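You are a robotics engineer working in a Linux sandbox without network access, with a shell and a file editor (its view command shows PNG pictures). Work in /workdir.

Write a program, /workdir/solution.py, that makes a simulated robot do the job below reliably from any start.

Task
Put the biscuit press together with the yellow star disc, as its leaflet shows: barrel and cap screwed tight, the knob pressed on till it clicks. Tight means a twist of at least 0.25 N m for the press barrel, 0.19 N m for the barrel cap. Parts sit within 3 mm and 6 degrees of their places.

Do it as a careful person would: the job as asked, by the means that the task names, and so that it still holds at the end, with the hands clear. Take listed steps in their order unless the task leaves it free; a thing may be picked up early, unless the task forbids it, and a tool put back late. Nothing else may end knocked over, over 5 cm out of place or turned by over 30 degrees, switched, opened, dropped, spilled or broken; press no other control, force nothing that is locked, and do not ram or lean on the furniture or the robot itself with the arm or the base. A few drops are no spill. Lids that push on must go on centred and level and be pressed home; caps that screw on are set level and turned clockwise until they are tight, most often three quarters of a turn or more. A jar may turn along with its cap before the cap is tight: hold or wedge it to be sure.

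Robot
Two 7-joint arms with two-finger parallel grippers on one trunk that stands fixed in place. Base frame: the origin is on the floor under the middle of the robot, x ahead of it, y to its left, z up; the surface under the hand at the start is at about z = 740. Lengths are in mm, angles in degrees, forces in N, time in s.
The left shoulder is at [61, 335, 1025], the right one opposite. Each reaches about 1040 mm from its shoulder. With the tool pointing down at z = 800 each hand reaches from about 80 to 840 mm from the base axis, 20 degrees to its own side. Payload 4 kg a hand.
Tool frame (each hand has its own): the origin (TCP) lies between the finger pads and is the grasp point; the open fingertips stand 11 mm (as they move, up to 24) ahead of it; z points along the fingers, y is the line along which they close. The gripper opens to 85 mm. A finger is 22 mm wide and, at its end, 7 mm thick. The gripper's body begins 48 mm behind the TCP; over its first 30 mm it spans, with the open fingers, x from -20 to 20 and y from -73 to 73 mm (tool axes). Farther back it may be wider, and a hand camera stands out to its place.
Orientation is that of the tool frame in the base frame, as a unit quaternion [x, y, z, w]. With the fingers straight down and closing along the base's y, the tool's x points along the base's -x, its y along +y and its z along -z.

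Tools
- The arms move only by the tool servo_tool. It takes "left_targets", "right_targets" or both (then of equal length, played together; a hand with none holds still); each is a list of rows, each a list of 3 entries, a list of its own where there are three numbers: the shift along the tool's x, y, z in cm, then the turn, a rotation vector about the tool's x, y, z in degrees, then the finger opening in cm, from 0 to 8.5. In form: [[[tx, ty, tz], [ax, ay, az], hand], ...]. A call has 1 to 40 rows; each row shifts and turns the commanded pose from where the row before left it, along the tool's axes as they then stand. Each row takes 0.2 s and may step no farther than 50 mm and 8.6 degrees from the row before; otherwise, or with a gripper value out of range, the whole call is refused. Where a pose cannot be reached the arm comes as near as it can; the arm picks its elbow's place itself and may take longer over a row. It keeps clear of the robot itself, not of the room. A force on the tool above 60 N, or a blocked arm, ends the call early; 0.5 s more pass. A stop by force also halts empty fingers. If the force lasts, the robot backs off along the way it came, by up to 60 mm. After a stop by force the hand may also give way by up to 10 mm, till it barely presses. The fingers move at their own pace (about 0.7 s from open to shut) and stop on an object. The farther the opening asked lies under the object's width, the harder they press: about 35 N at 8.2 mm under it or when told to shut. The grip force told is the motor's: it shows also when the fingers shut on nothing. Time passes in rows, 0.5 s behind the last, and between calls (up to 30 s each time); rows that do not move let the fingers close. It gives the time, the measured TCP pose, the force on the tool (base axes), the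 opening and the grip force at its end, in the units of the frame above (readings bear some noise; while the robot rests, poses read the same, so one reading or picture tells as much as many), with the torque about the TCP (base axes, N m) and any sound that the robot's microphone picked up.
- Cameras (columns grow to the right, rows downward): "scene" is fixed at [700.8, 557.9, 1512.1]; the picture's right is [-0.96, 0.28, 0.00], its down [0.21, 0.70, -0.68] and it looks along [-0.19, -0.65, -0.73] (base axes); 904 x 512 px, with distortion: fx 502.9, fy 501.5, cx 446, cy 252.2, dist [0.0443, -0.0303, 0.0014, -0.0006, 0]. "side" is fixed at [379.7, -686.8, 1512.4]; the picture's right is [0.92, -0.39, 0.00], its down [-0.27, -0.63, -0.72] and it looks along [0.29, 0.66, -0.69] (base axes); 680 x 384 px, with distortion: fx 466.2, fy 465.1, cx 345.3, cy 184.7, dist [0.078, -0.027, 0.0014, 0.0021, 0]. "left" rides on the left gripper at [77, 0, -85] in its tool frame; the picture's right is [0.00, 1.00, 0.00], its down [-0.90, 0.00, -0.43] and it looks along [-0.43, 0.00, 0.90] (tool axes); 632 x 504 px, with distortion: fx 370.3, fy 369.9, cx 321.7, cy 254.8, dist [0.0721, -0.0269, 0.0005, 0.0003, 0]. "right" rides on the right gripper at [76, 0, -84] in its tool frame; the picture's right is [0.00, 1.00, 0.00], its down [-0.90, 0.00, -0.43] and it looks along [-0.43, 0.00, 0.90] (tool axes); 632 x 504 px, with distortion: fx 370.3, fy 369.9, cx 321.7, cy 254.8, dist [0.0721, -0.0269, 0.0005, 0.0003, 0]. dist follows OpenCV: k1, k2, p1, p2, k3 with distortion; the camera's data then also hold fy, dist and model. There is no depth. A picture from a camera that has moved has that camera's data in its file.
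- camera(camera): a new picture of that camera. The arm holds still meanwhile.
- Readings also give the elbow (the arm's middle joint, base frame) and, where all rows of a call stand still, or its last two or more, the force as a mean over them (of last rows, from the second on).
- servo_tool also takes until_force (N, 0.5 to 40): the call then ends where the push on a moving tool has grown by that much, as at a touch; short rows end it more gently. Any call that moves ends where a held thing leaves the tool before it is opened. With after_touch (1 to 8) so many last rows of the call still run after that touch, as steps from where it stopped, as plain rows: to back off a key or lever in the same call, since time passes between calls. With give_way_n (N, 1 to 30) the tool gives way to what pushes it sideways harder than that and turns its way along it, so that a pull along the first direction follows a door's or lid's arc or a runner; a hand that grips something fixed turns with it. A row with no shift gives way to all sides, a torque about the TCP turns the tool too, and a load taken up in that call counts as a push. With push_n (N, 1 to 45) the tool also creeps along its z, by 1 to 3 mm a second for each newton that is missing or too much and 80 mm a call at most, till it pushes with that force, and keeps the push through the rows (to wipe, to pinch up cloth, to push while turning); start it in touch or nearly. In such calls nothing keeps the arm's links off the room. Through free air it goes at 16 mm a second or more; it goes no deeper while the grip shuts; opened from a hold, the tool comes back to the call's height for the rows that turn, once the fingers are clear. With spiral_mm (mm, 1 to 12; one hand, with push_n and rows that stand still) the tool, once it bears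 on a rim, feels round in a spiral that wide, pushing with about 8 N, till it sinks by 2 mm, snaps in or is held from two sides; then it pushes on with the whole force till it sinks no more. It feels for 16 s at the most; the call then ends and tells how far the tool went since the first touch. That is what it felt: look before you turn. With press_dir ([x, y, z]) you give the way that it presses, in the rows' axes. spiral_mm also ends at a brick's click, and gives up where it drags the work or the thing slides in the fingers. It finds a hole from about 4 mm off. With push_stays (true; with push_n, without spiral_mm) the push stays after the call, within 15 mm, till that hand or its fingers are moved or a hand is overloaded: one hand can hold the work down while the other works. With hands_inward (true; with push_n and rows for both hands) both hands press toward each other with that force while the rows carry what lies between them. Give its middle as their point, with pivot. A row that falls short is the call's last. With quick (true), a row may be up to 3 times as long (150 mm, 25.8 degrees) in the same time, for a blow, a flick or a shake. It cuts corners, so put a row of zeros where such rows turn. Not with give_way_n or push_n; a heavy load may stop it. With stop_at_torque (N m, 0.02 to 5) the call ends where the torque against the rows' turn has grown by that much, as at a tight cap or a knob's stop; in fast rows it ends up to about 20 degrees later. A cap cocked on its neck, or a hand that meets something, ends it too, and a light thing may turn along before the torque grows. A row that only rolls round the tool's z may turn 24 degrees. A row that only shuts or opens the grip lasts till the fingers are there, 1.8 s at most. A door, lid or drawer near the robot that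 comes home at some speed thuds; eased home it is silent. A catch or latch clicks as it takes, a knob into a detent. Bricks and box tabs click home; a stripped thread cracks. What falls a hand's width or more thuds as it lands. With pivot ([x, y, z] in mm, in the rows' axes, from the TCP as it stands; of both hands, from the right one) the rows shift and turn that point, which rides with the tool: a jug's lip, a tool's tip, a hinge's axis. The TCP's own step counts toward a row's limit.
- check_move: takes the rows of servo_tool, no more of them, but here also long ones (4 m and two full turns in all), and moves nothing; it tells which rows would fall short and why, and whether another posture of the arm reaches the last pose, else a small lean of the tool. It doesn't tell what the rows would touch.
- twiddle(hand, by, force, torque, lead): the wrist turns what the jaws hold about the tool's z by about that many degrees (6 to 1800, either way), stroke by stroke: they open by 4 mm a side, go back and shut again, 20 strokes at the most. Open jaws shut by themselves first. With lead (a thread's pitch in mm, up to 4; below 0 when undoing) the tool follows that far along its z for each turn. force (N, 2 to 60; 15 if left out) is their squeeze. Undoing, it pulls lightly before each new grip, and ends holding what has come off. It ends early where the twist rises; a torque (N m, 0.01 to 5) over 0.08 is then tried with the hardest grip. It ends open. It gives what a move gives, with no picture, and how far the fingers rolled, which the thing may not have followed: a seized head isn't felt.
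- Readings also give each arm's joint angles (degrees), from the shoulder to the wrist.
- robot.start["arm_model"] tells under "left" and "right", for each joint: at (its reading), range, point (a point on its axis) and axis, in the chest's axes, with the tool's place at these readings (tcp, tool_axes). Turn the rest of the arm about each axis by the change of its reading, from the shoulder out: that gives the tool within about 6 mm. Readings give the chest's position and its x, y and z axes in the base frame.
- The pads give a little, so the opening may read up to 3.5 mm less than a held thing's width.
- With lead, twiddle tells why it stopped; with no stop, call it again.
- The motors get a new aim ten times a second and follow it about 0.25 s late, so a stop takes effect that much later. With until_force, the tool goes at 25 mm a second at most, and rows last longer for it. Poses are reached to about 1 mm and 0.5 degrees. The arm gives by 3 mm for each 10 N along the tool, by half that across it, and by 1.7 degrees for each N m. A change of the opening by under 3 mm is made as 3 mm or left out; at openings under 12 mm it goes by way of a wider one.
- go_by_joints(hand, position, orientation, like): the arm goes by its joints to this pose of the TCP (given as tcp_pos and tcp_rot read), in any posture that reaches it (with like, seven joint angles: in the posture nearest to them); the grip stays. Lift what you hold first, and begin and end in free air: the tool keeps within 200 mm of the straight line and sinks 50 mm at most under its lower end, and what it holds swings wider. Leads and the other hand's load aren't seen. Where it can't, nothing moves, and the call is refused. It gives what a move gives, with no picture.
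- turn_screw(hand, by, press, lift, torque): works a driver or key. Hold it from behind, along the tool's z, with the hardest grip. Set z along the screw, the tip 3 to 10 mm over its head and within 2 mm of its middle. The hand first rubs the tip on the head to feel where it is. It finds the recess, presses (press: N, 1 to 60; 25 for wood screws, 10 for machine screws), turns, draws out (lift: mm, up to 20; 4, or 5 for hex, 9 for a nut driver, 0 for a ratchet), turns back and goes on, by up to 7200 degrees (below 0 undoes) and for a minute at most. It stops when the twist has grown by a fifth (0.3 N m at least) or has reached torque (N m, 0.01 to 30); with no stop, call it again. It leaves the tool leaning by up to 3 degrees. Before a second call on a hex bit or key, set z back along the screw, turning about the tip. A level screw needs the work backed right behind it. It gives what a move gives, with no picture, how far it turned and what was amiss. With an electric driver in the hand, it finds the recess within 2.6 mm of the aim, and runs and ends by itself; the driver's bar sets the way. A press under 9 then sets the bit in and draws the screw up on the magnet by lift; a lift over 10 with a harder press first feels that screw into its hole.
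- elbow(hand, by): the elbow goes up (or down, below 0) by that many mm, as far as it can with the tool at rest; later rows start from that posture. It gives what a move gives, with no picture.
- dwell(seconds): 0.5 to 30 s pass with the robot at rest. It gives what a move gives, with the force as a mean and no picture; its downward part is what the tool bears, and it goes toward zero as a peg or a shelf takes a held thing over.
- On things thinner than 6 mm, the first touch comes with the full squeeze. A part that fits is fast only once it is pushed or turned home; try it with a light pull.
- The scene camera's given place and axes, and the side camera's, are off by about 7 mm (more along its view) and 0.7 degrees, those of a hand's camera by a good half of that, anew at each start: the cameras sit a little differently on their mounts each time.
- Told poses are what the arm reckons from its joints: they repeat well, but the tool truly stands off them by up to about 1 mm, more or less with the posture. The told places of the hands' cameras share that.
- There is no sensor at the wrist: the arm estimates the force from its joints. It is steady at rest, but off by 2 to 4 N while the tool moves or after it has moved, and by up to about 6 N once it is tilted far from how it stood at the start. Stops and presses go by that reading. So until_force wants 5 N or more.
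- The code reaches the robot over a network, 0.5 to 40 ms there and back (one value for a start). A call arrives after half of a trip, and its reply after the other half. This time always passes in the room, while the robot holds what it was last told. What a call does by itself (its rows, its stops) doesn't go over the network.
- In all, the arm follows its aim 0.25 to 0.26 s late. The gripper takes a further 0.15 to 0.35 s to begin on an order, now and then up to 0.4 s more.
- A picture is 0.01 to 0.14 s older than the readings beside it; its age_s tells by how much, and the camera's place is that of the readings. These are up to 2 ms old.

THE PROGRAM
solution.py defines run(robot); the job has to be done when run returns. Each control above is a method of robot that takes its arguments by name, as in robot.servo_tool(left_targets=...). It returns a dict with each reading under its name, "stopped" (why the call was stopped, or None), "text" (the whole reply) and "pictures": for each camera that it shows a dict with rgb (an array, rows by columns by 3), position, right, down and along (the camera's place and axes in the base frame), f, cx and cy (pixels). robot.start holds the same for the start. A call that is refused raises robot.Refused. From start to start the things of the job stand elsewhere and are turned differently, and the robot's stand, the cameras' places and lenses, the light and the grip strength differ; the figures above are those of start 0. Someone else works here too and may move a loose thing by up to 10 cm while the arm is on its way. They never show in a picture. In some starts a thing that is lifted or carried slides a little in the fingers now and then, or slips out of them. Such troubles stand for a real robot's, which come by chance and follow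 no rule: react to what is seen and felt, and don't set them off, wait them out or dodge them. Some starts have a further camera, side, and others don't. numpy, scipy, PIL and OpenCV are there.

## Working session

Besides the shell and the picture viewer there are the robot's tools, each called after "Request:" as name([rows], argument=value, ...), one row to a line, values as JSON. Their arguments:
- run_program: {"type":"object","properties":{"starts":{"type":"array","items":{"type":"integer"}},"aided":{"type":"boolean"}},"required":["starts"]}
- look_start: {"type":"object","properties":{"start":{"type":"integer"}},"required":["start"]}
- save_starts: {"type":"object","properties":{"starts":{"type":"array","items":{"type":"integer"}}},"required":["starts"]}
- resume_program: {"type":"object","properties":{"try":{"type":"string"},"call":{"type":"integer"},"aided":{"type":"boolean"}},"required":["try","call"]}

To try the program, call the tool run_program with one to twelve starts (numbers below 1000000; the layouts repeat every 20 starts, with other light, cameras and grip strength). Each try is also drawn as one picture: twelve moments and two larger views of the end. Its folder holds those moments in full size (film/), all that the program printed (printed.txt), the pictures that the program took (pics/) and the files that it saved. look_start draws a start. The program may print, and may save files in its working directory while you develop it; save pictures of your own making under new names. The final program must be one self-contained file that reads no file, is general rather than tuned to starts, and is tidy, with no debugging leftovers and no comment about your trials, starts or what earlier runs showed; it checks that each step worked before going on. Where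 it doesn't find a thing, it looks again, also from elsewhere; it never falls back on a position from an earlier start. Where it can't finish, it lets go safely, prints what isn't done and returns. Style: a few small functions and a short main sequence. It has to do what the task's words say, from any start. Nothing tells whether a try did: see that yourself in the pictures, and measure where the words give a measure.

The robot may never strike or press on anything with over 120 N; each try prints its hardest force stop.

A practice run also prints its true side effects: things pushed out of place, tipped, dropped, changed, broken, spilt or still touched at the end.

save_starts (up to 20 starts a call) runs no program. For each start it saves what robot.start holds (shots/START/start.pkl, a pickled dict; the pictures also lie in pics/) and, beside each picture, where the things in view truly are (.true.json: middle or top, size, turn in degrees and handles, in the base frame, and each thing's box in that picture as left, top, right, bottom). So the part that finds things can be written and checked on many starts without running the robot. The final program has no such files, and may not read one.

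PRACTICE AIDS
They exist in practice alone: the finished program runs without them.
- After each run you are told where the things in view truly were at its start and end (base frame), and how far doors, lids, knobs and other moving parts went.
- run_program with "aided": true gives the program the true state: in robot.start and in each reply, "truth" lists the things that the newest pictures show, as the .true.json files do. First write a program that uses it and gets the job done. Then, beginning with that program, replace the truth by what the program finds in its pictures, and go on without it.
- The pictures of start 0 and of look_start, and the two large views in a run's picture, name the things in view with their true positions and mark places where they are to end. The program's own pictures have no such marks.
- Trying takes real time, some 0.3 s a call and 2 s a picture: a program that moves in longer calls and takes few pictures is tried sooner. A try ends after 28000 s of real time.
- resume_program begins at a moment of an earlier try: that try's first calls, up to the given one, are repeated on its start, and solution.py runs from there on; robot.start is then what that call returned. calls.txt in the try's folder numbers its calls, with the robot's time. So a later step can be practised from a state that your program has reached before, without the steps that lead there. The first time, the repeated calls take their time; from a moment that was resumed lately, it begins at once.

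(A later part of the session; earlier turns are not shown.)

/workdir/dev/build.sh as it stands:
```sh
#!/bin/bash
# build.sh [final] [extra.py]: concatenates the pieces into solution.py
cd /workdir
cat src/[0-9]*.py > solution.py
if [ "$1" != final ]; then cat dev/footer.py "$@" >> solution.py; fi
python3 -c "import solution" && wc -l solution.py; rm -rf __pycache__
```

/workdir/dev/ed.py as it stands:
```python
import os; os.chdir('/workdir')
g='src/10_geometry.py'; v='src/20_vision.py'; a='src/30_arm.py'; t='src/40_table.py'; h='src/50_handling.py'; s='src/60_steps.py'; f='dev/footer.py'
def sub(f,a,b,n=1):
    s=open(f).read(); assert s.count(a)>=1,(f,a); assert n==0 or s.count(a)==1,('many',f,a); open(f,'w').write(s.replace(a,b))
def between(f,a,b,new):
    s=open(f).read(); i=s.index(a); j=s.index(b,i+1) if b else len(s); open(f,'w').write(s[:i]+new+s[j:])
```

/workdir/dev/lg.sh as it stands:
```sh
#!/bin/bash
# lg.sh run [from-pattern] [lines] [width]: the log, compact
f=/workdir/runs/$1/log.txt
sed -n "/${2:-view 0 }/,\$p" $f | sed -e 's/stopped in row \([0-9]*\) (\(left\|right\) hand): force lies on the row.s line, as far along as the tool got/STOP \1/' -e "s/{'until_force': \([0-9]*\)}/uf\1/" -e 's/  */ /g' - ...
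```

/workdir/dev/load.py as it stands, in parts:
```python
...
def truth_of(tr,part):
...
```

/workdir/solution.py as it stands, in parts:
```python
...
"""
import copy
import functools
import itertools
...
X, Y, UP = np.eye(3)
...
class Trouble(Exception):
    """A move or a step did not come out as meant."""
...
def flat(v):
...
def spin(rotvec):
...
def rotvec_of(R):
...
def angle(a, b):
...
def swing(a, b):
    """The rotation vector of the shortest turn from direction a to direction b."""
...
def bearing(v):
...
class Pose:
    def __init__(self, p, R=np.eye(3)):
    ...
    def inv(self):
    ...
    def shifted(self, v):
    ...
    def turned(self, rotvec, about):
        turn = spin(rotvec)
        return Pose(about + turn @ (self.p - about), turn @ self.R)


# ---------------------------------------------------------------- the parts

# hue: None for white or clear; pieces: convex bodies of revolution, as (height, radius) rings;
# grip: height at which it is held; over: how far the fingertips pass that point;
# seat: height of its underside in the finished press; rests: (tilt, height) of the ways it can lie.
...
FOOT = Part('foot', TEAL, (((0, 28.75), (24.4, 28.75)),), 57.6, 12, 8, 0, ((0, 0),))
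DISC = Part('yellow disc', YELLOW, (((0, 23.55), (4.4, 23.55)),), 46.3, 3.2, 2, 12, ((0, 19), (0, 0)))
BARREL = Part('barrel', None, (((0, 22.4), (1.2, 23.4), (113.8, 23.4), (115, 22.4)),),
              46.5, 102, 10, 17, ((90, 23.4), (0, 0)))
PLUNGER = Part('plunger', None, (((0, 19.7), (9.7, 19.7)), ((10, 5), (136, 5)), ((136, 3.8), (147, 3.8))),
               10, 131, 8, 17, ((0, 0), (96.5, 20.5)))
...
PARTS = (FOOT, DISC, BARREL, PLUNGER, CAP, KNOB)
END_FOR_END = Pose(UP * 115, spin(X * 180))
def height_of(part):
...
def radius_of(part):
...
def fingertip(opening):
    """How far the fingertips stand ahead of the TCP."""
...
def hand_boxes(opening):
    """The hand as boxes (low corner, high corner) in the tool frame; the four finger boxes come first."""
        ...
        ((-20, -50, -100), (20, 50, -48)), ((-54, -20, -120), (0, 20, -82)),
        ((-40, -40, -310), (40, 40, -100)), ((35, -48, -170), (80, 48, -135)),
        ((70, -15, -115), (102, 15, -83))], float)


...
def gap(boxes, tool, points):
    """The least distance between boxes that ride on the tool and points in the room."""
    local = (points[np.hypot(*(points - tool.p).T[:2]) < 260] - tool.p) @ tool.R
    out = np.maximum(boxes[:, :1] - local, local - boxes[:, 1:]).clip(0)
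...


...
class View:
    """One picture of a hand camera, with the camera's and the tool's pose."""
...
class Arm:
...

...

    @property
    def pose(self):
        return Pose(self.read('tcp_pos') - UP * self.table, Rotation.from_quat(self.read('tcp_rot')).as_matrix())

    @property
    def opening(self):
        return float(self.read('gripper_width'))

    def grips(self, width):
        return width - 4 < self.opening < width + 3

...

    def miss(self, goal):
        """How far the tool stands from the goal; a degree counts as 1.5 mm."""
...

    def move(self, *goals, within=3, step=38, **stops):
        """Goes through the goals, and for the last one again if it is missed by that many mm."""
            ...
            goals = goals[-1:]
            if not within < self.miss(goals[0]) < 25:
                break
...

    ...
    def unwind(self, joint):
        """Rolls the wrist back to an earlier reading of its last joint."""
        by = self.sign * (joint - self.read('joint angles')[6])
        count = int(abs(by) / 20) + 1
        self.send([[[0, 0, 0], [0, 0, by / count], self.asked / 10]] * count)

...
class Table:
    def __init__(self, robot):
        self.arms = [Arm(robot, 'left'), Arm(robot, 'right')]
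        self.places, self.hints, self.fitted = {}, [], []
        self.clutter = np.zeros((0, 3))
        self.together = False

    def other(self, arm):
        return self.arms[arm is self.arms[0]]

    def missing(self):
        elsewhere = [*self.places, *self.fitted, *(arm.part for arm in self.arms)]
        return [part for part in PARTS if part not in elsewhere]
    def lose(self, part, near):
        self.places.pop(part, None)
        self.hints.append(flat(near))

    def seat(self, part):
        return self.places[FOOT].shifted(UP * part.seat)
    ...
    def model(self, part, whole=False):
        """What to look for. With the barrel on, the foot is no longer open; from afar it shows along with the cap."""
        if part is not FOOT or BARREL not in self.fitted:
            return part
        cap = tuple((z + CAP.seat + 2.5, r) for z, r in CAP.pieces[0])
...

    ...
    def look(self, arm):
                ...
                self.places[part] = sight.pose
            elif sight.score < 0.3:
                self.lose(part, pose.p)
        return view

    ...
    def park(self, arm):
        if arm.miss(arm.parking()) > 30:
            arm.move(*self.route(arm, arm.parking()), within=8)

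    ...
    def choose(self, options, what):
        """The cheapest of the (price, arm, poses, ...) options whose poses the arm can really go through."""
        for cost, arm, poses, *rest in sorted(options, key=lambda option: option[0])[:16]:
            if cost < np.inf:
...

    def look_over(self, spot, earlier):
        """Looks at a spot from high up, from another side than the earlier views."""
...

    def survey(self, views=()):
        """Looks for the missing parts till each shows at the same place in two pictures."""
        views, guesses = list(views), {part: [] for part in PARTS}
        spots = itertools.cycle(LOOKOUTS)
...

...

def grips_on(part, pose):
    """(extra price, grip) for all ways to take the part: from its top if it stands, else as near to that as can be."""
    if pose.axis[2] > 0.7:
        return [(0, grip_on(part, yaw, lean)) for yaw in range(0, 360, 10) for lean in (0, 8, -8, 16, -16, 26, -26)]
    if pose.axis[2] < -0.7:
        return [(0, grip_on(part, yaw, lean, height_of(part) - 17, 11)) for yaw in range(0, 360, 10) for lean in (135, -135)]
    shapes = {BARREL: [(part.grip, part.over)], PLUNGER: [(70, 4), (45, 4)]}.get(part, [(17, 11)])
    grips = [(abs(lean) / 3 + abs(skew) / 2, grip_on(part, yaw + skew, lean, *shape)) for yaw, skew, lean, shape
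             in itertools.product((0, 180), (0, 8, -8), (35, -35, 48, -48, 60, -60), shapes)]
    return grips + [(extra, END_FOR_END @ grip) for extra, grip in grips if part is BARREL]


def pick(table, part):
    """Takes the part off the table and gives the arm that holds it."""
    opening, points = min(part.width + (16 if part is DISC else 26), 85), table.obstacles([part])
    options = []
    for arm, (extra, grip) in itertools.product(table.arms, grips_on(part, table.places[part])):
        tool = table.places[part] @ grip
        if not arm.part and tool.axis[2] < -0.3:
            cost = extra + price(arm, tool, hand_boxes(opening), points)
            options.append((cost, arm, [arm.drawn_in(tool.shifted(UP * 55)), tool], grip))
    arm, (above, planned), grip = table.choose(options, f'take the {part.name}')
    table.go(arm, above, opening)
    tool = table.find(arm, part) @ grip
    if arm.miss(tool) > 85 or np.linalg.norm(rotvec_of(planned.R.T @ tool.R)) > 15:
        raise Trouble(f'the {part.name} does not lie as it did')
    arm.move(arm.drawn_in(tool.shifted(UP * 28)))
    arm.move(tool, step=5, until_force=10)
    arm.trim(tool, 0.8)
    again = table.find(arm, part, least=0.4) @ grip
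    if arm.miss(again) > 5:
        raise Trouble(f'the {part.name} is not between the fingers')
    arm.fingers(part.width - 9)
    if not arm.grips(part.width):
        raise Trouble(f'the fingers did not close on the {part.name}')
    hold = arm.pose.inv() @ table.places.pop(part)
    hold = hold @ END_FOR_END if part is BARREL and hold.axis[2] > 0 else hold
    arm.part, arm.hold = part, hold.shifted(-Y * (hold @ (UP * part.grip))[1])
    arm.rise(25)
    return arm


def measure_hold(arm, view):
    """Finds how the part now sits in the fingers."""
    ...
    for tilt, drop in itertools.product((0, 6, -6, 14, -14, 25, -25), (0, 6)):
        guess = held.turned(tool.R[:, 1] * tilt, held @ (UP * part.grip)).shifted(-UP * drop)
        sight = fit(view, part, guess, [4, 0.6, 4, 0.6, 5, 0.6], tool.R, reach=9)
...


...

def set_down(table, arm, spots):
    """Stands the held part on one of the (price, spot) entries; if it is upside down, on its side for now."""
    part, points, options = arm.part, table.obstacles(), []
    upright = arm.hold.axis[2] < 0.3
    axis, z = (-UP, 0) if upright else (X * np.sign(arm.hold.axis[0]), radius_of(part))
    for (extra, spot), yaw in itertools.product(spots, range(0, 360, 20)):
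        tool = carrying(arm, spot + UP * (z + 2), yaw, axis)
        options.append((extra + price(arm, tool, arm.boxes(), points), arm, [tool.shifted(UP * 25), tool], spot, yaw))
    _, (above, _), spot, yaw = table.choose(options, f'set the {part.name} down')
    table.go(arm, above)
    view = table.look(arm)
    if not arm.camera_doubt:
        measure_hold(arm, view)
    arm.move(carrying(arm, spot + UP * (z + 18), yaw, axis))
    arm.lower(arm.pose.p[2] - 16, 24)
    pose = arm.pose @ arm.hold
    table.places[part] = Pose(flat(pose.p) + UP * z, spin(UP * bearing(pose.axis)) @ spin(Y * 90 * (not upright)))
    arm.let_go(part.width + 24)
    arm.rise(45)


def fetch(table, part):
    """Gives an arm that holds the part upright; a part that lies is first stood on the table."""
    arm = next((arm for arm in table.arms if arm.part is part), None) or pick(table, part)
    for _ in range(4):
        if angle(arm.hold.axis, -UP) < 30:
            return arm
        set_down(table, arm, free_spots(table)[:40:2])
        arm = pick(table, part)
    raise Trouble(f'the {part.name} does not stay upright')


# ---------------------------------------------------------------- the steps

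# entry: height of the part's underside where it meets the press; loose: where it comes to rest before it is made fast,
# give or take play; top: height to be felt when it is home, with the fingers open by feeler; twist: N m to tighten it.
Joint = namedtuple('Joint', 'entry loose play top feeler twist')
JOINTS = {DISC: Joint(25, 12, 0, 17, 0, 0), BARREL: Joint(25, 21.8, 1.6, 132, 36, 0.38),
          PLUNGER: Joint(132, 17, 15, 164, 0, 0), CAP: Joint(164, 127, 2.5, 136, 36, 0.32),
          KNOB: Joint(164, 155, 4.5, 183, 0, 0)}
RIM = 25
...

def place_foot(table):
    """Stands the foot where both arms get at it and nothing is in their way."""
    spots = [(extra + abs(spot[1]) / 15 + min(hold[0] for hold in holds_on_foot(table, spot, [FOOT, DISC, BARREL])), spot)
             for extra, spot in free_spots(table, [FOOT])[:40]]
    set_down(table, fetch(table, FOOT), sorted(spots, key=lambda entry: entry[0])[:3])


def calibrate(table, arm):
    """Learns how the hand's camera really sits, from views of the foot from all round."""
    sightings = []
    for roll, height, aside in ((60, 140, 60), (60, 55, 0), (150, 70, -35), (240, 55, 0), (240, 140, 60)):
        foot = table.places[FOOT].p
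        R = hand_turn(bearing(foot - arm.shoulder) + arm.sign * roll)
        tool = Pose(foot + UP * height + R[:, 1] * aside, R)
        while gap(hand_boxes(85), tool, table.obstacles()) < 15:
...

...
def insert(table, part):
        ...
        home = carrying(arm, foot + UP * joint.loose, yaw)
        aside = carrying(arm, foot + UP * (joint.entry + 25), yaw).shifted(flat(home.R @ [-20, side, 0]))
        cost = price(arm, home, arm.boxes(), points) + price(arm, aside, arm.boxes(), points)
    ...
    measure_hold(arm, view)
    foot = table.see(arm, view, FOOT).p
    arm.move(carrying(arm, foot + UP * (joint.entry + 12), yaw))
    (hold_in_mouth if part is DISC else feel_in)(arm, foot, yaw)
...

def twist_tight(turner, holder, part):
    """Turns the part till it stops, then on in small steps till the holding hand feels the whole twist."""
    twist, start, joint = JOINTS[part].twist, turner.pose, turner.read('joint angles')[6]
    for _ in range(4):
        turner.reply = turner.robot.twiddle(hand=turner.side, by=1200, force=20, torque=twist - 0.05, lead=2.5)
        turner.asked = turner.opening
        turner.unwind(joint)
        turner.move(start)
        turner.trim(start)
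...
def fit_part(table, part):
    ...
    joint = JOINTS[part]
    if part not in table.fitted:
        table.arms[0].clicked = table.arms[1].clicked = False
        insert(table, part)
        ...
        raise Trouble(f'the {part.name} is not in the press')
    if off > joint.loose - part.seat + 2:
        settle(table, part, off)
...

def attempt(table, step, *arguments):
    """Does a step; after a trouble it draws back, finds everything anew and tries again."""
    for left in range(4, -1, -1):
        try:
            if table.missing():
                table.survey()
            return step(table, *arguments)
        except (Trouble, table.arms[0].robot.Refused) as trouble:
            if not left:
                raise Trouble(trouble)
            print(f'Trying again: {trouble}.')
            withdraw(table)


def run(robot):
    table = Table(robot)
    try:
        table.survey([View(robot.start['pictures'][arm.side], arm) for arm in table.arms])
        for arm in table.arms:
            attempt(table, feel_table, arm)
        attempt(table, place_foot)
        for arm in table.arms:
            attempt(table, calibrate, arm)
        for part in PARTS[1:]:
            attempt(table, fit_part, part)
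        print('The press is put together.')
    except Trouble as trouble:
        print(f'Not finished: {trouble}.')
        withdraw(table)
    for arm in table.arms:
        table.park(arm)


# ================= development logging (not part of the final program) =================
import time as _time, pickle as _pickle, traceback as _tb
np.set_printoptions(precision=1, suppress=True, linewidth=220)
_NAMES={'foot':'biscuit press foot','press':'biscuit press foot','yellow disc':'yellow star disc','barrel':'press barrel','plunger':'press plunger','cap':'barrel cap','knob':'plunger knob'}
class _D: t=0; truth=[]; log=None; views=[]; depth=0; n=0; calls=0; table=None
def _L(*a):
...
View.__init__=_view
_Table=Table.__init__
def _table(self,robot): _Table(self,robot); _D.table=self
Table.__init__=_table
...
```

```bash
cd /workdir && export OMP_NUM_THREADS=1 OPENBLAS_NUM_THREADS=1; PYTHONPATH=dev python3 - <<'E'
from ed import *
# geometry
sub(g,"import copy\n","import contextlib\nimport copy\n")
sub(g,"((-40, -40, -310), (40, 40, -100))","((-44, -44, -350), (44, 44, -100))")
sub(g,"T[:2]) < 260]","T[:2]) < 320]")
sub(g,"""        return Pose(about + turn @ (self.p - about), turn @ self.R)
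""","""        return Pose(about + turn @ (self.p - about), turn @ self.R)


def apart(a, b):
    \"\"\"How far two poses lie apart; a degree counts as 1.5 mm.\"\"\"
    return max(np.linalg.norm(a.p - b.p), 1.5 * np.linalg.norm(rotvec_of(a.R.T @ b.R)))
""")
# arm
between(a,"    def miss(self, goal):","    def move(","")
sub(a,"self.miss(goals[0])","apart(self.pose, goals[0])",0)
sub(a,"""    def grips(self, width):""","""    @property
    def last_joint(self):
        return self.read('joint angles')[6]

    @property
    def pinch(self):
        \"\"\"The point of the held part's axis that lies between the pads, in the tool frame.\"\"\"
        return self.hold.p + self.hold.axis * ((UP * (fingertip(self.part.width) - 10) - self.hold.p) @ self.hold.axis)

    def grips(self, width):""")
sub(a,"""        \"\"\"Rolls the wrist back to an earlier reading of its last joint.\"\"\"
        by = self.sign * (joint - self.read('joint angles')[6])
""","""        \"\"\"Rolls the wrist to this reading of its last joint.\"\"\"
        by = self.sign * (joint - self.last_joint)
""")
# table
between(t,"    def __init__(self, robot):","    def other(","""    def __init__(self, robot):
        self.arms = [Arm(robot, 'left'), Arm(robot, 'right')]
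        self.first_views = [View(robot.start['pictures'][arm.side], arm) for arm in self.arms]
        self.places, self.clutter = {}, np.zeros((0, 3))
        self.hints, self.doubted = [], set()       # where lost parts were last; parts that a glance has missed
        self.chosen, self.unlucky = [], []         # the tool pose last chosen; those after which trouble came
        self.site, self.fitted = None, []          # where the press is built; the parts on the foot
        self.together = False                      # both hands are at the press
        self.ends_known = self.threaded = False    # it is known which end of the barrel goes down; it has taken the thread

""")
sub(t,"""        self.hints.append(flat(near))
""","""        self.hints.append(flat(near))
        self.ends_known &= part is not BARREL
""")
sub(t,"""        if part is not FOOT or BARREL not in self.fitted:
""","""        covered = BARREL in self.fitted or BARREL in self.places and self.places[BARREL].p[2] > 100
        if part is not FOOT or not covered:
""")
sub(t,"""            elif sight.score < 0.3:
                self.lose(part, pose.p)
""","""            elif sight.score < 0.3 and part not in self.doubted:
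                self.doubted.add(part)
                self.lose(part, pose.p)
""")
sub(t,"arm.miss(arm.parking())","apart(arm.pose, arm.parking())")
between(t,"        for cost, arm, poses, *rest in sorted(options","    def look_over(","""        def total(option):
            return option[0] + sum(max(25 - apart(option[2][-1], tool) / 3, 0) for tool in self.unlucky)

        for _, arm, poses, *rest in sorted((option for option in options if option[0] < np.inf), key=total)[:16]:
            self.make_way(arm)
            if arm.can(self.route(arm, poses[0]) + list(poses[1:])):
                self.chosen = poses[-1:]
                return arm, poses, *rest
        raise Trouble(f'there is no way to {what}')

""")
sub(t,"def survey(self, views=()):","def survey(self):")
sub(t,"views, guesses = list(views), {part: [] for part in PARTS}","views, self.first_views, guesses = self.first_views, [], {part: [] for part in PARTS}")
# handling
between(h,"def grips_on(","def measure_hold(",'''def grips_on(part, pose):
    """(extra price, grip) for all ways to take the part: from its top if it stands, else as near to that as can be."""
    def all_round(leans, *shape):
        return [grip_on(part, yaw, lean, *shape) for yaw in range(0, 360, 10) for lean in leans]

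    def across(leans, *shape):
        return [(abs(lean) / 3 + abs(skew) / 2, grip_on(part, yaw + skew, lean, *shape))
                for yaw, skew, lean in itertools.product((0, 180), (0, 8, -8), leans)]

    if pose.axis[2] > 0.7:
        return [(0, grip) for grip in all_round((-35, -48) if part is BARREL else (0, 8, -8, 16, -16, 26, -26))]
    if pose.axis[2] < -0.7:
        grips = all_round((145, 132), 13, 10) if part is BARREL else all_round((135, -135), height_of(part) - 17, 11)
        return [(10, grip) for grip in grips]
    slanted = (35, -35, 48, -48, 60, -60)
    if part is BARREL:
        square = [option for height in (30, 58, 85) for option in across((90, -90), height)]
        return across((-35, -48)) + [(extra + 20, grip) for extra, grip in across((35, 48, 60, -60)) + square]
    return across(slanted, 70, 4) + across(slanted, 45, 4) if part is PLUNGER else across(slanted, 17, 11)


def opening_for(part):
    return min(part.width + (16 if part is DISC else 26), 85)


def ways_to_take(table, part, pose, points):
    """Options to take the part that lies so. The barrel's ends look alike, so either may be taken for its top."""
    poses, options = [pose] + [pose @ END_FOR_END] * (part is BARREL and not table.ends_known), []
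    for pose in poses:
        for arm, (extra, grip) in itertools.product(table.arms, grips_on(part, pose)):
            tool = pose @ grip
            if arm.part in (None, part) and tool.axis[2] < -0.3:
                cost = extra + price(arm, tool, hand_boxes(opening_for(part)), points)
                options.append((cost, arm, [arm.drawn_in(tool.shifted(UP * 55)), tool], pose, grip))
    return options


def pick(table, part):
    """Takes the part off the table and gives the arm that holds it."""
    options = ways_to_take(table, part, table.places[part], table.obstacles([part]))
    arm, (above, planned), table.places[part], grip = table.choose(options, f'take the {part.name}')
    table.go(arm, above, opening_for(part))
    tool = table.find(arm, part) @ grip
    if apart(tool, planned) > 25:
        raise Trouble(f'the {part.name} does not lie as it did')
    arm.move(arm.drawn_in(tool.shifted(UP * 28)))
    arm.move(tool, step=5, until_force=10)
    arm.trim(tool, 0.8)
    if apart(arm.pose, table.find(arm, part, least=0.4) @ grip) > 5:
        raise Trouble(f'the {part.name} is not between the fingers')
    arm.fingers(part.width - 9)
    if not arm.grips(part.width):
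        raise Trouble(f'the fingers did not close on the {part.name}')
    arm.part, arm.hold = part, arm.pose.inv() @ table.places.pop(part)
    arm.hold = arm.hold.turned(swing(arm.hold.axis, arm.hold.axis * [1, 0, 1]), arm.pinch).shifted(-Y * arm.pinch[1])
    arm.rise(25)
    return arm


''')
sub(h,"held @ (UP * part.grip)).shifted","tool @ arm.pinch).shifted")
between(h,"def set_down(",None,'''def set_down(table, arm, spots):
    """Stands the held part on one of the (price, spot) entries. If it can't stand, it is laid ready for a better grip."""
    part, points, options = arm.part, table.obstacles(), []
    upright = angle(arm.hold.axis, -UP) < 72
    axis, z = (-UP, 0) if upright else (X * np.sign(arm.hold.axis[0]), radius_of(part))
    for (extra, spot), yaw in itertools.product(spots, range(0, 360, 20)):
        tool = carrying(arm, spot + UP * (z + 2), yaw, axis)
        options.append((extra + price(arm, tool, arm.boxes(), points), arm, [tool.shifted(UP * 25), tool], spot, yaw))
    if not upright:
        options = [(cost + min(way[0] for way in ways_to_take(table, part, poses[1] @ arm.hold, points)), arm, poses, *rest)
                   for cost, _, poses, *rest in sorted(options, key=lambda option: option[0])[:60]]
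    _, (above, _), spot, yaw = table.choose(options, f'set the {part.name} down')
    table.go(arm, above)
    view = table.look(arm)
    if upright and not arm.camera_doubt:
        measure_hold(arm, view)
    arm.move(carrying(arm, spot + UP * (z + 18), yaw, axis))
    arm.lower(arm.pose.p[2] - 16, 24)
    pose = arm.pose @ arm.hold
    table.places[part] = Pose(flat(pose.p) + UP * z, spin(UP * bearing(pose.axis)) @ spin(Y * 90 * (not upright)))
    arm.let_go(part.width + 24)
    arm.rise(45)


def put_aside(table, arm):
    set_down(table, arm, free_spots(table)[:48:6])


def fetch(table, part):
    """Gives an arm that holds the part from above, so that its camera shows the part's underside; regrips if need be."""
    arm = next((arm for arm in table.arms if arm.part is part), None) or pick(table, part)
    for _ in range(4):
        if angle(arm.hold.axis, -UP) < (56 if part is BARREL and arm.hold.axis[0] < 0 else 30):
            return arm
        put_aside(table, arm)
        arm = pick(table, part)
    raise Trouble(f'the {part.name} does not stay upright')


''')
# steps
between(s,"def place_foot(","    sightings = []",'''def place_foot(table):
    """Stands the empty foot where both arms get at it and nothing is in their way, unless it is there."""
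    if table.fitted or table.site and FOOT in table.places and np.linalg.norm(table.places[FOOT].p - table.site.p) < 20:
        return
    spots = [(extra + abs(spot[1]) / 15 + min(hold[0] for hold in holds_on_foot(table, spot, [FOOT, DISC, BARREL])), spot)
             for extra, spot in free_spots(table, [FOOT])[:40]]
    set_down(table, fetch(table, FOOT), sorted(spots, key=lambda entry: entry[0])[:3])
    table.site = table.places[FOOT]


def calibrate(table, arm):
    """Learns how the hand's camera really sits, from views of the foot from all round."""
    place_foot(table)
''')
sub(s,"""    sightings = []
""","""    sightings, shift = [], (0, 25, -25, 45)[len(table.unlucky) % 4]
""")
sub(s,"arm.sign * roll)","arm.sign * (roll + shift))")
sub(s,"flat(home.R @ [-20, side, 0])","flat(home.R @ [-20, side, -110])")
sub(s,"""    foot = table.see(arm, view, FOOT).p
    arm.move(""","""    planned, foot = foot, table.see(arm, view, FOOT).p
    if np.linalg.norm(foot - planned) > 20:
        raise Trouble('the foot has moved')
    arm.move(""")
sub(s,"def twist_tight(turner, holder, part):","def twist_tight(table, turner, holder, part):")
sub(s,"turner.pose, turner.read('joint angles')[6]","turner.pose, turner.last_joint")
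sub(s,"""        turner.asked = turner.opening
""","""        turner.asked = turner.opening
        table.threaded |= 'the twist' in turner.reply['text']
""")
sub(s,"    twist_tight(turner, holder, part)","    twist_tight(table, turner, holder, part)")
sub(s,"""    if part not in table.fitted:
        table.arms[0]""","""    place_foot(table)
    if part not in table.fitted:
        table.arms[0]""")
sub(s,"""    if off > joint.loose - part.seat + 2:""","""    if part is BARREL and off < 2.4 and not table.threaded:
        table.fitted.remove(part)
        table.places[part], table.ends_known = table.seat(part) @ END_FOR_END, True
        raise Trouble('the barrel does not meet the thread, so its other end goes down')
    if off > joint.loose - part.seat + 2:""")
between(s,"def attempt(",None,'''def attempt(table, step, *arguments):
    """Does a step; after a trouble it draws back, finds everything anew and tries again in another way."""
    table.unlucky = []
    for left in range(9, -1, -1):
        try:
            if table.missing():
                table.survey()
            return step(table, *arguments)
        except table.troubles as trouble:
            print(f'{"Trying again" if left else "Giving up"}: {trouble}.')
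            table.unlucky += table.chosen
            withdraw(table)
    raise Trouble


def stand_back(table):
    """Puts down what is still held and takes both hands away."""
    for arm in table.arms:
        with contextlib.suppress(*table.troubles):
            if arm.part:
                put_aside(table, arm)
        with contextlib.suppress(*table.troubles):
            table.park(arm)


def run(robot):
    table, to_do = Table(robot), list(PARTS[1:])
    with contextlib.suppress(*table.troubles):
        for arm in table.arms:
            arm.unwind(np.clip(arm.last_joint, -60, 130))
        for step, arm in itertools.product((feel_table, calibrate), table.arms):
            attempt(table, step, arm)
        while to_do:
            attempt(table, fit_part, to_do[0])
            to_do.pop(0)
    stand_back(table)
    print(f'Not done: {", ".join(part.name for part in to_do)}.' if to_do else 'The press is put together.')
''')
sub(t,"""        self.first_views =""","""        self.troubles = Trouble, robot.Refused
        self.first_views =""")
sub(f,"""_Table=Table.__init__
def _table(self,robot): _Table(self,robot); _D.table=self""","""_Table=Table.__init__
def _table(self,robot): _D.table=self; self.places={}; self.fitted=[]; _Table(self,robot)""")
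E
grep -n "\.miss(" src/*.py; dev/build.sh; python3 -m pyflakes solution.py | head
```

```text
1341 solution.py
python3.13: No module named pyflakes
```

```bash
cd /workdir && export OMP_NUM_THREADS=1 OPENBLAS_NUM_THREADS=1; PYTHONPATH=dev python3 - <<'E'
from ed import *
between(s,"    for left in range(9, -1, -1):","def run(",'''    for turn in range(10):
        try:
            if turn:
                withdraw(table)
            if table.missing():
                table.survey()
            return step(table, *arguments)
        except table.troubles as trouble:
            print(f'Trouble: {trouble}.')
            table.unlucky += table.chosen
    raise Trouble


def stand_back(table):
    """Puts down what is still held and takes both hands away."""
    with contextlib.suppress(*table.troubles):
        withdraw(table)
    for arm in table.arms:
        with contextlib.suppress(*table.troubles):
            if arm.part:
                put_aside(table, arm)
        with contextlib.suppress(*table.troubles):
            table.park(arm)


''')
E
cat > dev/t6.py <<'E'
from load import *
import pickle,json,time
for i in range(20):
    st=pickle.load(open(f'/workdir/shots/{i}/start.pkl','rb'))
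    T=Table(types.SimpleNamespace(start=st,Refused=KeyError))
    tr=json.load(open(glob.glob(f'/workdir/shots/{i}/pics/*scene.true.json')[0]))
    for part in PARTS:
        t=truth_of(tr,part); R=spin(UP*t['yaw'])@spin(Y*t['tilt']); T.places[part]=Pose(np.array(t['centre'])-UP*740-R[:,2]*height_of(part)/2,R)
    out=[]
    for part in PARTS:
        t0=time.time()
        o=sorted(ways_to_take(T,part,T.places[part],T.obstacles([part])),key=lambda o:o[0])[0]
        hold=o[4].inv()
        out.append('%s %.0f %s tilt %.0f'%(part.name[-6:],o[0],o[1].side[0],angle(hold.axis,-UP)*np.sign(hold.axis[0]+1e-9)))
        T.places.pop(part)
    print(i,' | '.join(out))
E
cd dev; python3 t6.py
```

```text
0 foot 8 r tilt 0 | w disc 8 r tilt 0 | barrel 42 r tilt -35 | lunger 9 l tilt 8 | cap 7 l tilt 0 | knob 7 l tilt 0
1 foot 12 r tilt 0 | w disc 12 r tilt 0 | barrel 39 l tilt -48 | lunger 6 r tilt 0 | cap 7 l tilt 0 | knob 26 r tilt -16
2 foot 8 l tilt 0 | w disc 7 r tilt 0 | barrel 40 r tilt -35 | lunger 20 r tilt -26 | cap 9 r tilt 0 | knob 13 r tilt -8
3 foot 17 r tilt 0 | w disc 7 r tilt 0 | barrel 44 r tilt -48 | lunger 8 r tilt 0 | cap 22 r tilt -8 | knob 7 l tilt 0
4 foot 7 l tilt 0 | w disc 12 r tilt 0 | barrel 91 l tilt -48 | lunger 6 r tilt 0 | cap 11 r tilt 8 | knob 27 l tilt -8
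5 foot 9 r tilt 0 | w disc 9 r tilt 0 | barrel 39 r tilt -48 | lunger 20 l tilt -16 | cap 7 l tilt 0 | knob 14 r tilt -8
6 foot 10 l tilt 0 | w disc 7 r tilt 0 | barrel 48 l tilt -35 | lunger 6 l tilt 0 | cap 7 l tilt 0 | knob 8 r tilt 0
7 foot 10 l tilt 0 | w disc 8 r tilt 0 | barrel 42 l tilt -35 | lunger 10 r tilt 8 | cap 9 r tilt 0 | knob 20 l tilt -16
8 foot 10 r tilt 0 | w disc 9 r tilt 0 | barrel 56 l tilt -48 | lunger 8 r tilt 0 | cap 6 r tilt 0 | knob 11 r tilt -8
9 foot 18 l tilt -8 | w disc 7 r tilt 0 | barrel 38 r tilt -35 | lunger 16 r tilt -16 | cap 8 r tilt 0 | knob 6 r tilt 0
10 foot 10 r tilt 0 | w disc 7 r tilt 0 | barrel 42 l tilt -35 | lunger 15 r tilt 16 | cap 7 l tilt 0 | knob 7 r tilt 0
11 foot 13 r tilt 0 | w disc 9 r tilt 0 | barrel 38 r tilt -48 | lunger 13 l tilt 16 | cap 7 l tilt 0 | knob 7 r tilt 0
12 foot 10 r tilt 0 | w disc 7 r tilt 0 | barrel 60 l tilt 90 | lunger 5 l tilt 0 | cap 10 l tilt 8 | knob 6 l tilt 0
13 foot 8 r tilt 0 | w disc 7 r tilt 0 | barrel 49 l tilt -48 | lunger 6 l tilt 0 | cap 8 l tilt 0 | knob 11 r tilt 8
14 foot 10 l tilt 0 | w disc 8 r tilt 0 | barrel 43 l tilt -35 | lunger 6 l tilt 0 | cap 8 r tilt 0 | knob 8 r tilt 0
15 foot 8 l tilt 0 | w disc 6 r tilt 0 | barrel 53 r tilt -48 | lunger 14 r tilt -16 | cap 8 l tilt 0 | knob 6 l tilt 0
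16 foot 15 l tilt -8 | w disc 6 r tilt 0 | barrel 80 r tilt 90 | lunger 6 r tilt 0 | cap 8 l tilt 0 | knob 44 r tilt -16
17 foot 21 r tilt 8 | w disc 7 r tilt 0 | barrel 43 r tilt -35 | lunger 6 r tilt 0 | cap 9 l tilt 0 | knob 7 l tilt 0
18 foot 9 r tilt 0 | w disc 7 r tilt 0 | barrel 36 r tilt -48 | lunger 5 l tilt 0 | cap 9 l tilt 0 | knob 7 l tilt 0
19 foot 12 r tilt 0 | w disc 8 r tilt 0 | barrel 48 l tilt -48 | lunger 6 r tilt 0 | cap 7 l tilt 0 | knob 6 l tilt 0
```

```bash
cd /workdir && dev/build.sh
```

```text
1344 solution.py
```

Request:
run_program(starts=[104,103,116,112], aided=true)

```text
start 104: the program ran to its end; ended at 590 s after 341 calls; force stops 0; side effects: none; picture: runs/021_start104/film.png
truly, at the start (base frame, mm): biscuit press foot middle [548.0, 57.0, 752.0], turned -12.0 degrees; yellow star disc middle [724.0, -247.0, 761.0], turned 89.0 degrees; press plunger middle [583.0, -164.0, 813.0], turned -11.0 degrees; press barrel middle [794.0, -111.0, 763.0], turned 96.0 degrees; barrel cap middle [697.0, -60.0, 750.0], turned -38.0 degrees; plunger knob middle [771.0, 234.0, 754.0], turned 5.0 degrees; pink flower disc middle [646.0, -246.0, 761.0], turned 89.0 degrees; disc rest middle [724.0, -247.0, 749.0], turned 179.0 degrees; pressing block middle [580.0, 385.0, 752.0], turned 90.0 degrees; green clover disc middle [802.0, -248.0, 761.0], turned 89.0 degrees
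truly, at the end (base frame, mm): biscuit press foot middle [486.0, -7.0, 752.0], turned -23.0 degrees; yellow star disc middle [487.0, -7.0, 754.0], turned -1.0 degrees; press plunger middle [486.0, -7.0, 830.0], turned 3.0 degrees; press barrel middle [486.0, -7.0, 814.0], turned -115.0 degrees; barrel cap middle [486.0, -7.0, 872.0], turned -24.0 degrees; plunger knob middle [486.0, -7.0, 909.0], turned 90.0 degrees; pressing block middle [580.0, 385.0, 752.0], turned 90.0 degrees; strainer plate middle [590.0, 490.0, 748.0], turned 90.0 degrees; pressing block middle [670.0, 385.0, 752.0], turned 90.0 degrees; pink flower disc middle [646.0, -246.0, 761.0], turned 89.0 degrees
truly, parts that move: brown carton front top flap turns from 90 (shut) to 0 (open) degrees: 0 at the start, 0 to 0 on the way, 0 at the end; brown carton left top flap turns from 90 (shut) to 0 (open) degrees: 0 at the start, 0 to 0 on the way, 0 at the end
Trouble: the foot slipped out of the fingers.
The press is put together.
t=590 calls=341 views=49 cpu=28

start 103: the program ran to its end; ended at 224 s after 140 calls; force stops 0; side effects: bp barrel is still touched; picture: runs/021_start103/film.png
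truly, at the start (base frame, mm): biscuit press foot middle [668.0, -209.0, 752.0], turned 10.0 degrees; yellow star disc middle [599.0, -376.0, 761.0], turned 71.0 degrees; press plunger middle [671.0, -125.0, 813.0], turned 48.0 degrees; press barrel middle [637.0, 103.0, 763.0], turned -17.0 degrees; barrel cap middle [756.0, -211.0, 750.0], turned 110.0 degrees; plunger knob middle [519.0, -75.0, 754.0], turned 37.0 degrees; pink flower disc middle [526.0, -350.0, 761.0], turned 71.0 degrees; disc rest middle [599.0, -376.0, 749.0], turned 161.0 degrees; green clover disc middle [673.0, -402.0, 761.0], turned 71.0 degrees; pressing block middle [580.0, 285.0, 752.0], turned 90.0 degrees; pressing block middle [670.0, 285.0, 752.0], turned 90.0 degrees
truly, at the end (base frame, mm): biscuit press foot middle [402.0, 23.0, 752.0], turned 59.0 degrees; yellow star disc middle [402.0, 23.0, 754.0], turned 167.0 degrees; press plunger middle [671.0, -125.0, 813.0], turned 48.0 degrees; press barrel middle [341.0, -389.0, 960.0], turned 59.0 degrees; barrel cap middle [756.0, -211.0, 750.0], turned 110.0 degrees; plunger knob middle [519.0, -75.0, 754.0], turned 37.0 degrees; pink flower disc middle [526.0, -350.0, 761.0], turned 71.0 degrees; strainer plate middle [590.0, 390.0, 748.0], turned 90.0 degrees; pressing block middle [580.0, 285.0, 752.0], turned 90.0 degrees; disc rest middle [599.0, -376.0, 749.0], turned 161.0 degrees; green clover disc middle [673.0, -402.0, 761.0], turned 71.0 degrees
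Trouble: the barrel does not meet the thread, so its other end goes down.
Trouble: there is no way to set the barrel down.
Trouble: there is no way to set the barrel down.
Trouble: there is no way to set the barrel down.
Trouble: there is no way to set the barrel down.
Trouble: there is no way to set the barrel down.
Trouble: there is no way to set the barrel down.
Trouble: there is no way to set the barrel down.
Trouble: there is no way to set the barrel down.
Trouble: there is no way to set the barrel down.
Not done: barrel, plunger, cap, knob.
t=224 calls=140 views=28 cpu=30

start 116: the program ran to its end; ended at 591 s after 326 calls; force stops 0; side effects: none; picture: runs/021_start116/film.png
truly, at the start (base frame, mm): biscuit press foot middle [736.0, 152.0, 752.0], turned -119.0 degrees; yellow star disc middle [619.0, -260.0, 761.0], turned 87.0 degrees; press plunger middle [629.0, -71.0, 813.0], turned 162.0 degrees; press barrel middle [741.0, -82.0, 763.0], turned -8.0 degrees; barrel cap middle [612.0, 106.0, 750.0], turned 41.0 degrees; plunger knob middle [814.0, -162.0, 754.0], turned -20.0 degrees; pink flower disc middle [541.0, -255.0, 761.0], turned 87.0 degrees; pressing block middle [630.0, 385.0, 752.0], turned 90.0 degrees; disc rest middle [619.0, -260.0, 749.0], turned 177.0 degrees; pressing block middle [720.0, 385.0, 752.0], turned 90.0 degrees; green clover disc middle [697.0, -265.0, 761.0], turned 87.0 degrees; strainer plate middle [640.0, 490.0, 748.0], turned 90.0 degrees
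truly, at the end (base frame, mm): biscuit press foot middle [483.0, 0.0, 752.0], turned -31.0 degrees; yellow star disc middle [485.0, 0.0, 754.0], turned 128.0 degrees; press plunger middle [483.0, 0.0, 830.0], turned 159.0 degrees; press barrel middle [483.0, 0.0, 814.0], turned -125.0 degrees; barrel cap middle [483.0, 0.0, 872.0], turned 27.0 degrees; plunger knob middle [483.0, 0.0, 909.0], turned 71.0 degrees; pink flower disc middle [541.0, -255.0, 761.0], turned 87.0 degrees; disc rest middle [619.0, -260.0, 749.0], turned 177.0 degrees
The press is put together.
t=591 calls=326 views=47 cpu=35

start 112: the program ran to its end; ended at 243 s after 149 calls; force stops 0; side effects: bp barrel is still touched; picture: runs/021_start112/film.png
truly, at the start (base frame, mm): biscuit press foot middle [506.0, -210.0, 752.0], turned -87.0 degrees; yellow star disc middle [625.0, -125.0, 761.0], turned 90.0 degrees; press plunger middle [579.0, 195.0, 813.0], turned -123.0 degrees; press barrel middle [700.0, 246.0, 763.0], turned 168.0 degrees; barrel cap middle [702.0, 72.0, 750.0], turned 155.0 degrees; plunger knob middle [558.0, 94.0, 754.0], turned -96.0 degrees; pink flower disc middle [547.0, -125.0, 761.0], turned 90.0 degrees; disc rest middle [625.0, -125.0, 749.0], turned -180.0 degrees; green clover disc middle [703.0, -125.0, 761.0], turned 90.0 degrees; pressing block middle [530.0, 485.0, 752.0], turned 90.0 degrees; pressing block middle [620.0, 485.0, 752.0], turned 90.0 degrees; biscuit press leaflet middle [873.0, -193.0, 873.0], turned -86.0 degrees; carton leaflet middle [886.0, 280.0, 873.0], turned 90.0 degrees; thrust collar middle [705.0, 485.0, 744.0], turned 90.0 degrees
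truly, at the end (base frame, mm): biscuit press foot middle [401.0, 0.0, 752.0], turned -77.0 degrees; yellow star disc middle [401.0, 0.0, 754.0], turned -139.0 degrees; press plunger middle [579.0, 195.0, 813.0], turned -123.0 degrees; press barrel middle [344.0, -389.0, 961.0], turned 72.0 degrees; barrel cap middle [702.0, 72.0, 750.0], turned 155.0 degrees; plunger knob middle [558.0, 94.0, 754.0], turned -96.0 degrees; pressing block middle [530.0, 485.0, 752.0], turned 90.0 degrees; strainer plate middle [540.0, 590.0, 748.0], turned 90.0 degrees; pressing block middle [620.0, 485.0, 752.0], turned 90.0 degrees; pink flower disc middle [547.0, -125.0, 761.0], turned 90.0 degrees
Trouble: the barrel does not meet the thread, so its other end goes down.
Trouble: there is no way to set the barrel down.
Trouble: there is no way to set the barrel down.
Trouble: there is no way to set the barrel down.
Trouble: there is no way to set the barrel down.
Trouble: there is no way to set the barrel down.
Trouble: there is no way to set the barrel down.
Trouble: there is no way to set the barrel down.
Trouble: there is no way to set the barrel down.
Trouble: there is no way to set the barrel down.
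Not done: barrel, plunger, cap, knob.
t=243 calls=149 views=30 cpu=42
```

```bash
cd /workdir && dev/lg.sh 021_start103 '> insert barrel' 90 190
```

```text
 158.9 c94 > insert barrel
 158.9 c94 > pick barrel
 162.6 c96 . R 15 [587.9 117.5 86.1] yaw 163 lean 42.0 w 73.1 F [-2.0, -1.3, -0.1] J [ 74 62 37 71 12 41 -83] 
 162.6 c97 view 22 right
 162.6 c97 = see barrel [692.5 85.9 23.4] score 1.00 share 1.00 err [ 0.5 -0.3 0.4] true [637.0, 103.0, 763.0] tilt 90 yaw -17.0
 163.7 c98 . R 2 [587.3 117.6 59.2] yaw 163 lean 42.1 w 73.1 F [-3.2, -2.5, 0.2] J [ 75 64 37 71 12 39 -85] 
 165.6 c99 . R 7 uf10 [587.4 119.2 31. ] yaw 163 lean 42.2 w 73.1 F [-2.1, -1.4, 0.5] J [ 75 68 37 71 11 37 -87] 
 166.5 c100 . R 2 [587.5 117.7 31. ] yaw 163 lean 42.2 w 73.1 F [-1.2, -1.7, 0.0] J [ 75 67 37 71 11 37 -87] 
 166.5 c101 view 23 right
 166.5 c101 = see barrel [692.1 86.4 23.4] score 0.99 share 1.00 err [0.1 0.2 0.4] true [637.0, 103.0, 763.0] tilt 90 yaw -17.0
 168.0 c102 . R 1 [587.5 117.8 31.1] yaw 163 lean 42.2 w 46.7 F [-1.3, -1.7, 0.0] J [ 75 67 38 71 11 37 -87] 
 168.8 c103 . R 1 [587.5 117.8 31. ] yaw 163 lean 42.2 w 46.7 F [-1.2, -1.6, 0.1] J [ 75 67 38 71 11 37 -87] 
 169.9 c104 . R 3 [587.7 117.7 56. ] yaw 163 lean 42.0 w 46.7 F [-0.9, -2.3, 0.4] J [ 75 65 37 71 12 39 -85] 
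 169.9 c105 check r right hand would fall short: row 8, 9, 10 (row 8: joint 6 at its end (1 is at the shoulder); short by 28.0 mm and 20.0 degrees; another posture of the arm reaches the las
 177.1 c107 . R 31 [306.9 58.1 160.5] yaw -60 lean 47.7 w 46.7 F [-3.6, -3.8, -0.9] J [73 54 -8 69 35 98 32] 
 177.1 c108 view 24 right
 177.1 c108 > measure_hold 
 177.1 c108 = measure_hold barrel moved [0.5 0.7 0.3] (underside [0.3 1.3 0.5]) turned [-0.2 -0.2 0.3] scores 0.80 0.65 0.61 0.71 0.59 0.42 0.66 0.37 0.50 0.57 0.16 0.19 0.09 0.20 err [-0.8 
 177.1 c108 = see foot [400.6 23.3 0. ] score 0.77 share 0.80 err [-1.4 0.3 0.2] true [402.0, 23.0, 752.0] tilt 0 yaw 59.0
 179.1 c109 . R 4 [395.8 31. 145.5] yaw -60 lean 48.0 w 46.7 F [-3.1, -3.7, 0.1] J [65 55 -6 69 39 93 38] 
 180.2 c110 . R 3 uf10 [396. 30.7 136.4] yaw -60 lean 47.4 w 46.7 F [-4.4, -3.2, 1.2] J [65 55 -6 70 39 92 38] 
 181.1 c111 . R 2 [396.5 30. 137.4] yaw -60 lean 47.4 w 46.7 F [-3.1, -4.5, 0.7] J [65 55 -6 70 39 92 38] 
 183.2 c112 . R 8 uf6 [396.6 30. 126.2] yaw -60 lean 47.4 w 46.7 F [-2.8, -1.6, -1.9] J [65 56 -6 70 39 91 37] 
 184.2 c113 . R 2 [396.9 30. 127.1] yaw -60 lean 47.4 w 46.7 F [-2.2, -1.6, -1.5] J [65 56 -6 70 39 91 37] 
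 185.3 c114 . R 1 [396.8 30. 127.2] yaw -60 lean 47.2 w 61.2 F [-1.8, -1.0, -0.5] J [65 56 -6 70 39 90 37] 
 186.1 c115 . R 1 [396.8 30. 127.1] yaw -60 lean 47.2 w 61.2 F [-1.8, -1.0, -0.6] J [65 56 -6 70 39 90 37] 
 187.4 c116 . R 4 [396. 30.4 167.2] yaw -60 lean 47.1 w 61.2 F [-0.8, -2.2, -1.8] J [65 53 -6 69 39 94 39] 
 187.4 c116 > feel_top barrel
 190.4 c118 . R 12 [401.4 23. 195.8] yaw -105 lean 0.3 w 61.2 F [-0.3, -1.7, -0.6] J [ 39 31 -12 86 7 63 24] 
 190.4 c119 view 25 right
 190.4 c119 = see foot [401.1 24.5 0. ] score 0.86 share 1.00 err [-0.9 1.5 0.2] true [402.0, 23.0, 752.0] tilt 0 yaw 59.0
 191.7 c120 . R 2 [400.6 24.5 180.8] yaw -105 lean 0.3 w 36.1 F [-2.2, -0.7, -0.9] J [ 38 32 -12 88 7 61 23] 
 192.4 c121 . R 1 [400.6 24.5 181. ] yaw -105 lean 0.3 w 36.1 F [-2.2, -0.7, -1.0] J [ 38 32 -12 88 7 61 23] 
 193.1 c122 . R 1 [400.6 24.5 181. ] yaw -105 lean 0.3 w 36.1 F [-2.2, -0.7, -1.0] J [ 38 32 -12 88 7 61 23] 
 198.0 c123 . R 24 uf6 [400.9 25. 154.5] yaw -105 lean 0.3 w 36.3 F [-2.0, -3.4, 0.9] J [ 39 34 -11 90 7 57 23] STOP 22
 199.3 c124 . R 4 [400.1 24.7 194.8] yaw -105 lean 0.2 w 36.3 F [-2.5, -1.4, -0.2] J [ 38 31 -12 87 7 63 23] 
 199.3 c124 = feel_top 0.5
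 199.3 c124 TROUBLE in fit_part the barrel does not meet the thread, so its other end goes down
 199.3 c124 > withdraw 
 200.7 c125 . R 1 [400.1 24.8 194.7] yaw -105 lean 0.3 w 50.4 F [-2.4, -1.4, -0.2] J [ 38 31 -12 87 7 63 23] 
 201.4 c126 . R 1 [400.1 24.8 194.7] yaw -105 lean 0.3 w 50.4 F [-2.4, -1.4, -0.3] J [ 38 31 -12 87 7 63 23] 
 202.9 c127 . R 5 [400.4 25. 259.5] yaw -105 lean 0.2 w 50.4 F [-1.2, -0.7, 1.8] J [ 38 28 -13 79 6 74 24] 
 202.9 c127 > fit_part barrel
 202.9 c127 > place_foot 
 202.9 c127 > insert barrel
 202.9 c127 > pick barrel
 205.4 c129 . R 9 [397.8 29.6 182. ] yaw -60 lean 35.1 w 73.1 F [-3.3, -2.8, -0.3] J [ 58 45 -12 74 36 87 42] 
 205.4 c130 view 26 right
 205.4 c130 = see barrel [400.4 24.6 132. ] score 0.86 share 0.90 err [-0.6 0.6 0.5] true [401.0, 24.0, 814.0] tilt 180 yaw 119.0
 206.5 c131 . R 2 [396.7 30.8 155.9] yaw -60 lean 35.1 w 73.1 F [-1.2, -3.3, -0.9] J [ 58 47 -12 75 36 84 40] 
 208.4 c132 . R 7 uf10 [397.8 29.8 127.3] yaw -60 lean 35.1 w 73.1 F [-3.4, -2.2, -1.7] J [ 58 49 -11 77 36 81 38] 
 209.4 c133 . R 2 [397. 30.6 127.4] yaw -60 lean 35.1 w 73.1 F [-2.9, -1.9, -1.1] J [ 58 49 -11 77 36 81 38] 
 209.4 c134 view 27 right
 209.4 c134 = see barrel [400.6 24.2 132. ] score 0.83 share 1.00 err [-0.4 0.2 0.5] true [401.0, 24.0, 814.0] tilt 180 yaw 119.0
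 210.9 c135 . R 1 [397.1 30.6 127.4] yaw -60 lean 35.1 w 46.7 F [-2.8, -1.9, -1.1] J [ 58 49 -11 77 36 81 38] 
 211.7 c136 . R 1 [397.1 30.6 127.3] yaw -60 lean 35.1 w 46.7 F [-2.8, -1.9, -1.0] J [ 58 49 -11 77 36 81 38] 
 212.8 c137 . R 3 [397.3 29.9 152.4] yaw -60 lean 35.1 w 46.7 F [-2.7, -2.2, -1.4] J [ 58 47 -12 76 36 84 40] 
 212.8 c137 > set_down right
 212.8 c137 TROUBLE in set_down there is no way to set the barrel down
 212.8 c137 > withdraw 
 215.0 c138 . R 5 [397.2 30.1 217. ] yaw -60 lean 35.1 w 46.7 F [-3.3, -3.1, -1.3] J [ 58 43 -12 71 35 91 44] 
 215.0 c138 > fit_part barrel
 215.0 c138 > place_foot 
 215.0 c138 > insert barrel
 215.0 c138 > set_down right
 215.0 c138 TROUBLE in set_down there is no way to set the barrel down
 215.0 c138 > withdraw 
 217.2 c139 . R 5 [397.3 29.9 282.7] yaw -60 lean 35.1 w 46.7 F [-1.7, -1.6, -0.1] J [ 58 40 -12 64 35 99 50] 
 217.2 c139 > fit_part barrel
 217.2 c139 > place_foot 
 217.2 c139 > insert barrel
 217.2 c139 > set_down right
 217.2 c139 TROUBLE in set_down there is no way to set the barrel down
 217.2 c139 > withdraw 
 217.2 c139 > fit_part barrel
 217.2 c139 > place_foot 
 217.2 c139 > insert barrel
 217.2 c139 > set_down right
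 217.2 c139 TROUBLE in set_down there is no way to set the barrel down
 217.2 c139 > withdraw 
 217.2 c139 > fit_part barrel
 217.2 c139 > place_foot 
 217.2 c139 > insert barrel
 217.2 c139 > set_down right
 217.2 c139 TROUBLE in set_down there is no way to set the barrel down
 217.2 c139 > withdraw 
 217.2 c139 > fit_part barrel
 217.2 c139 > place_foot 
 217.2 c139 > insert barrel
 217.2 c139 > set_down right
```

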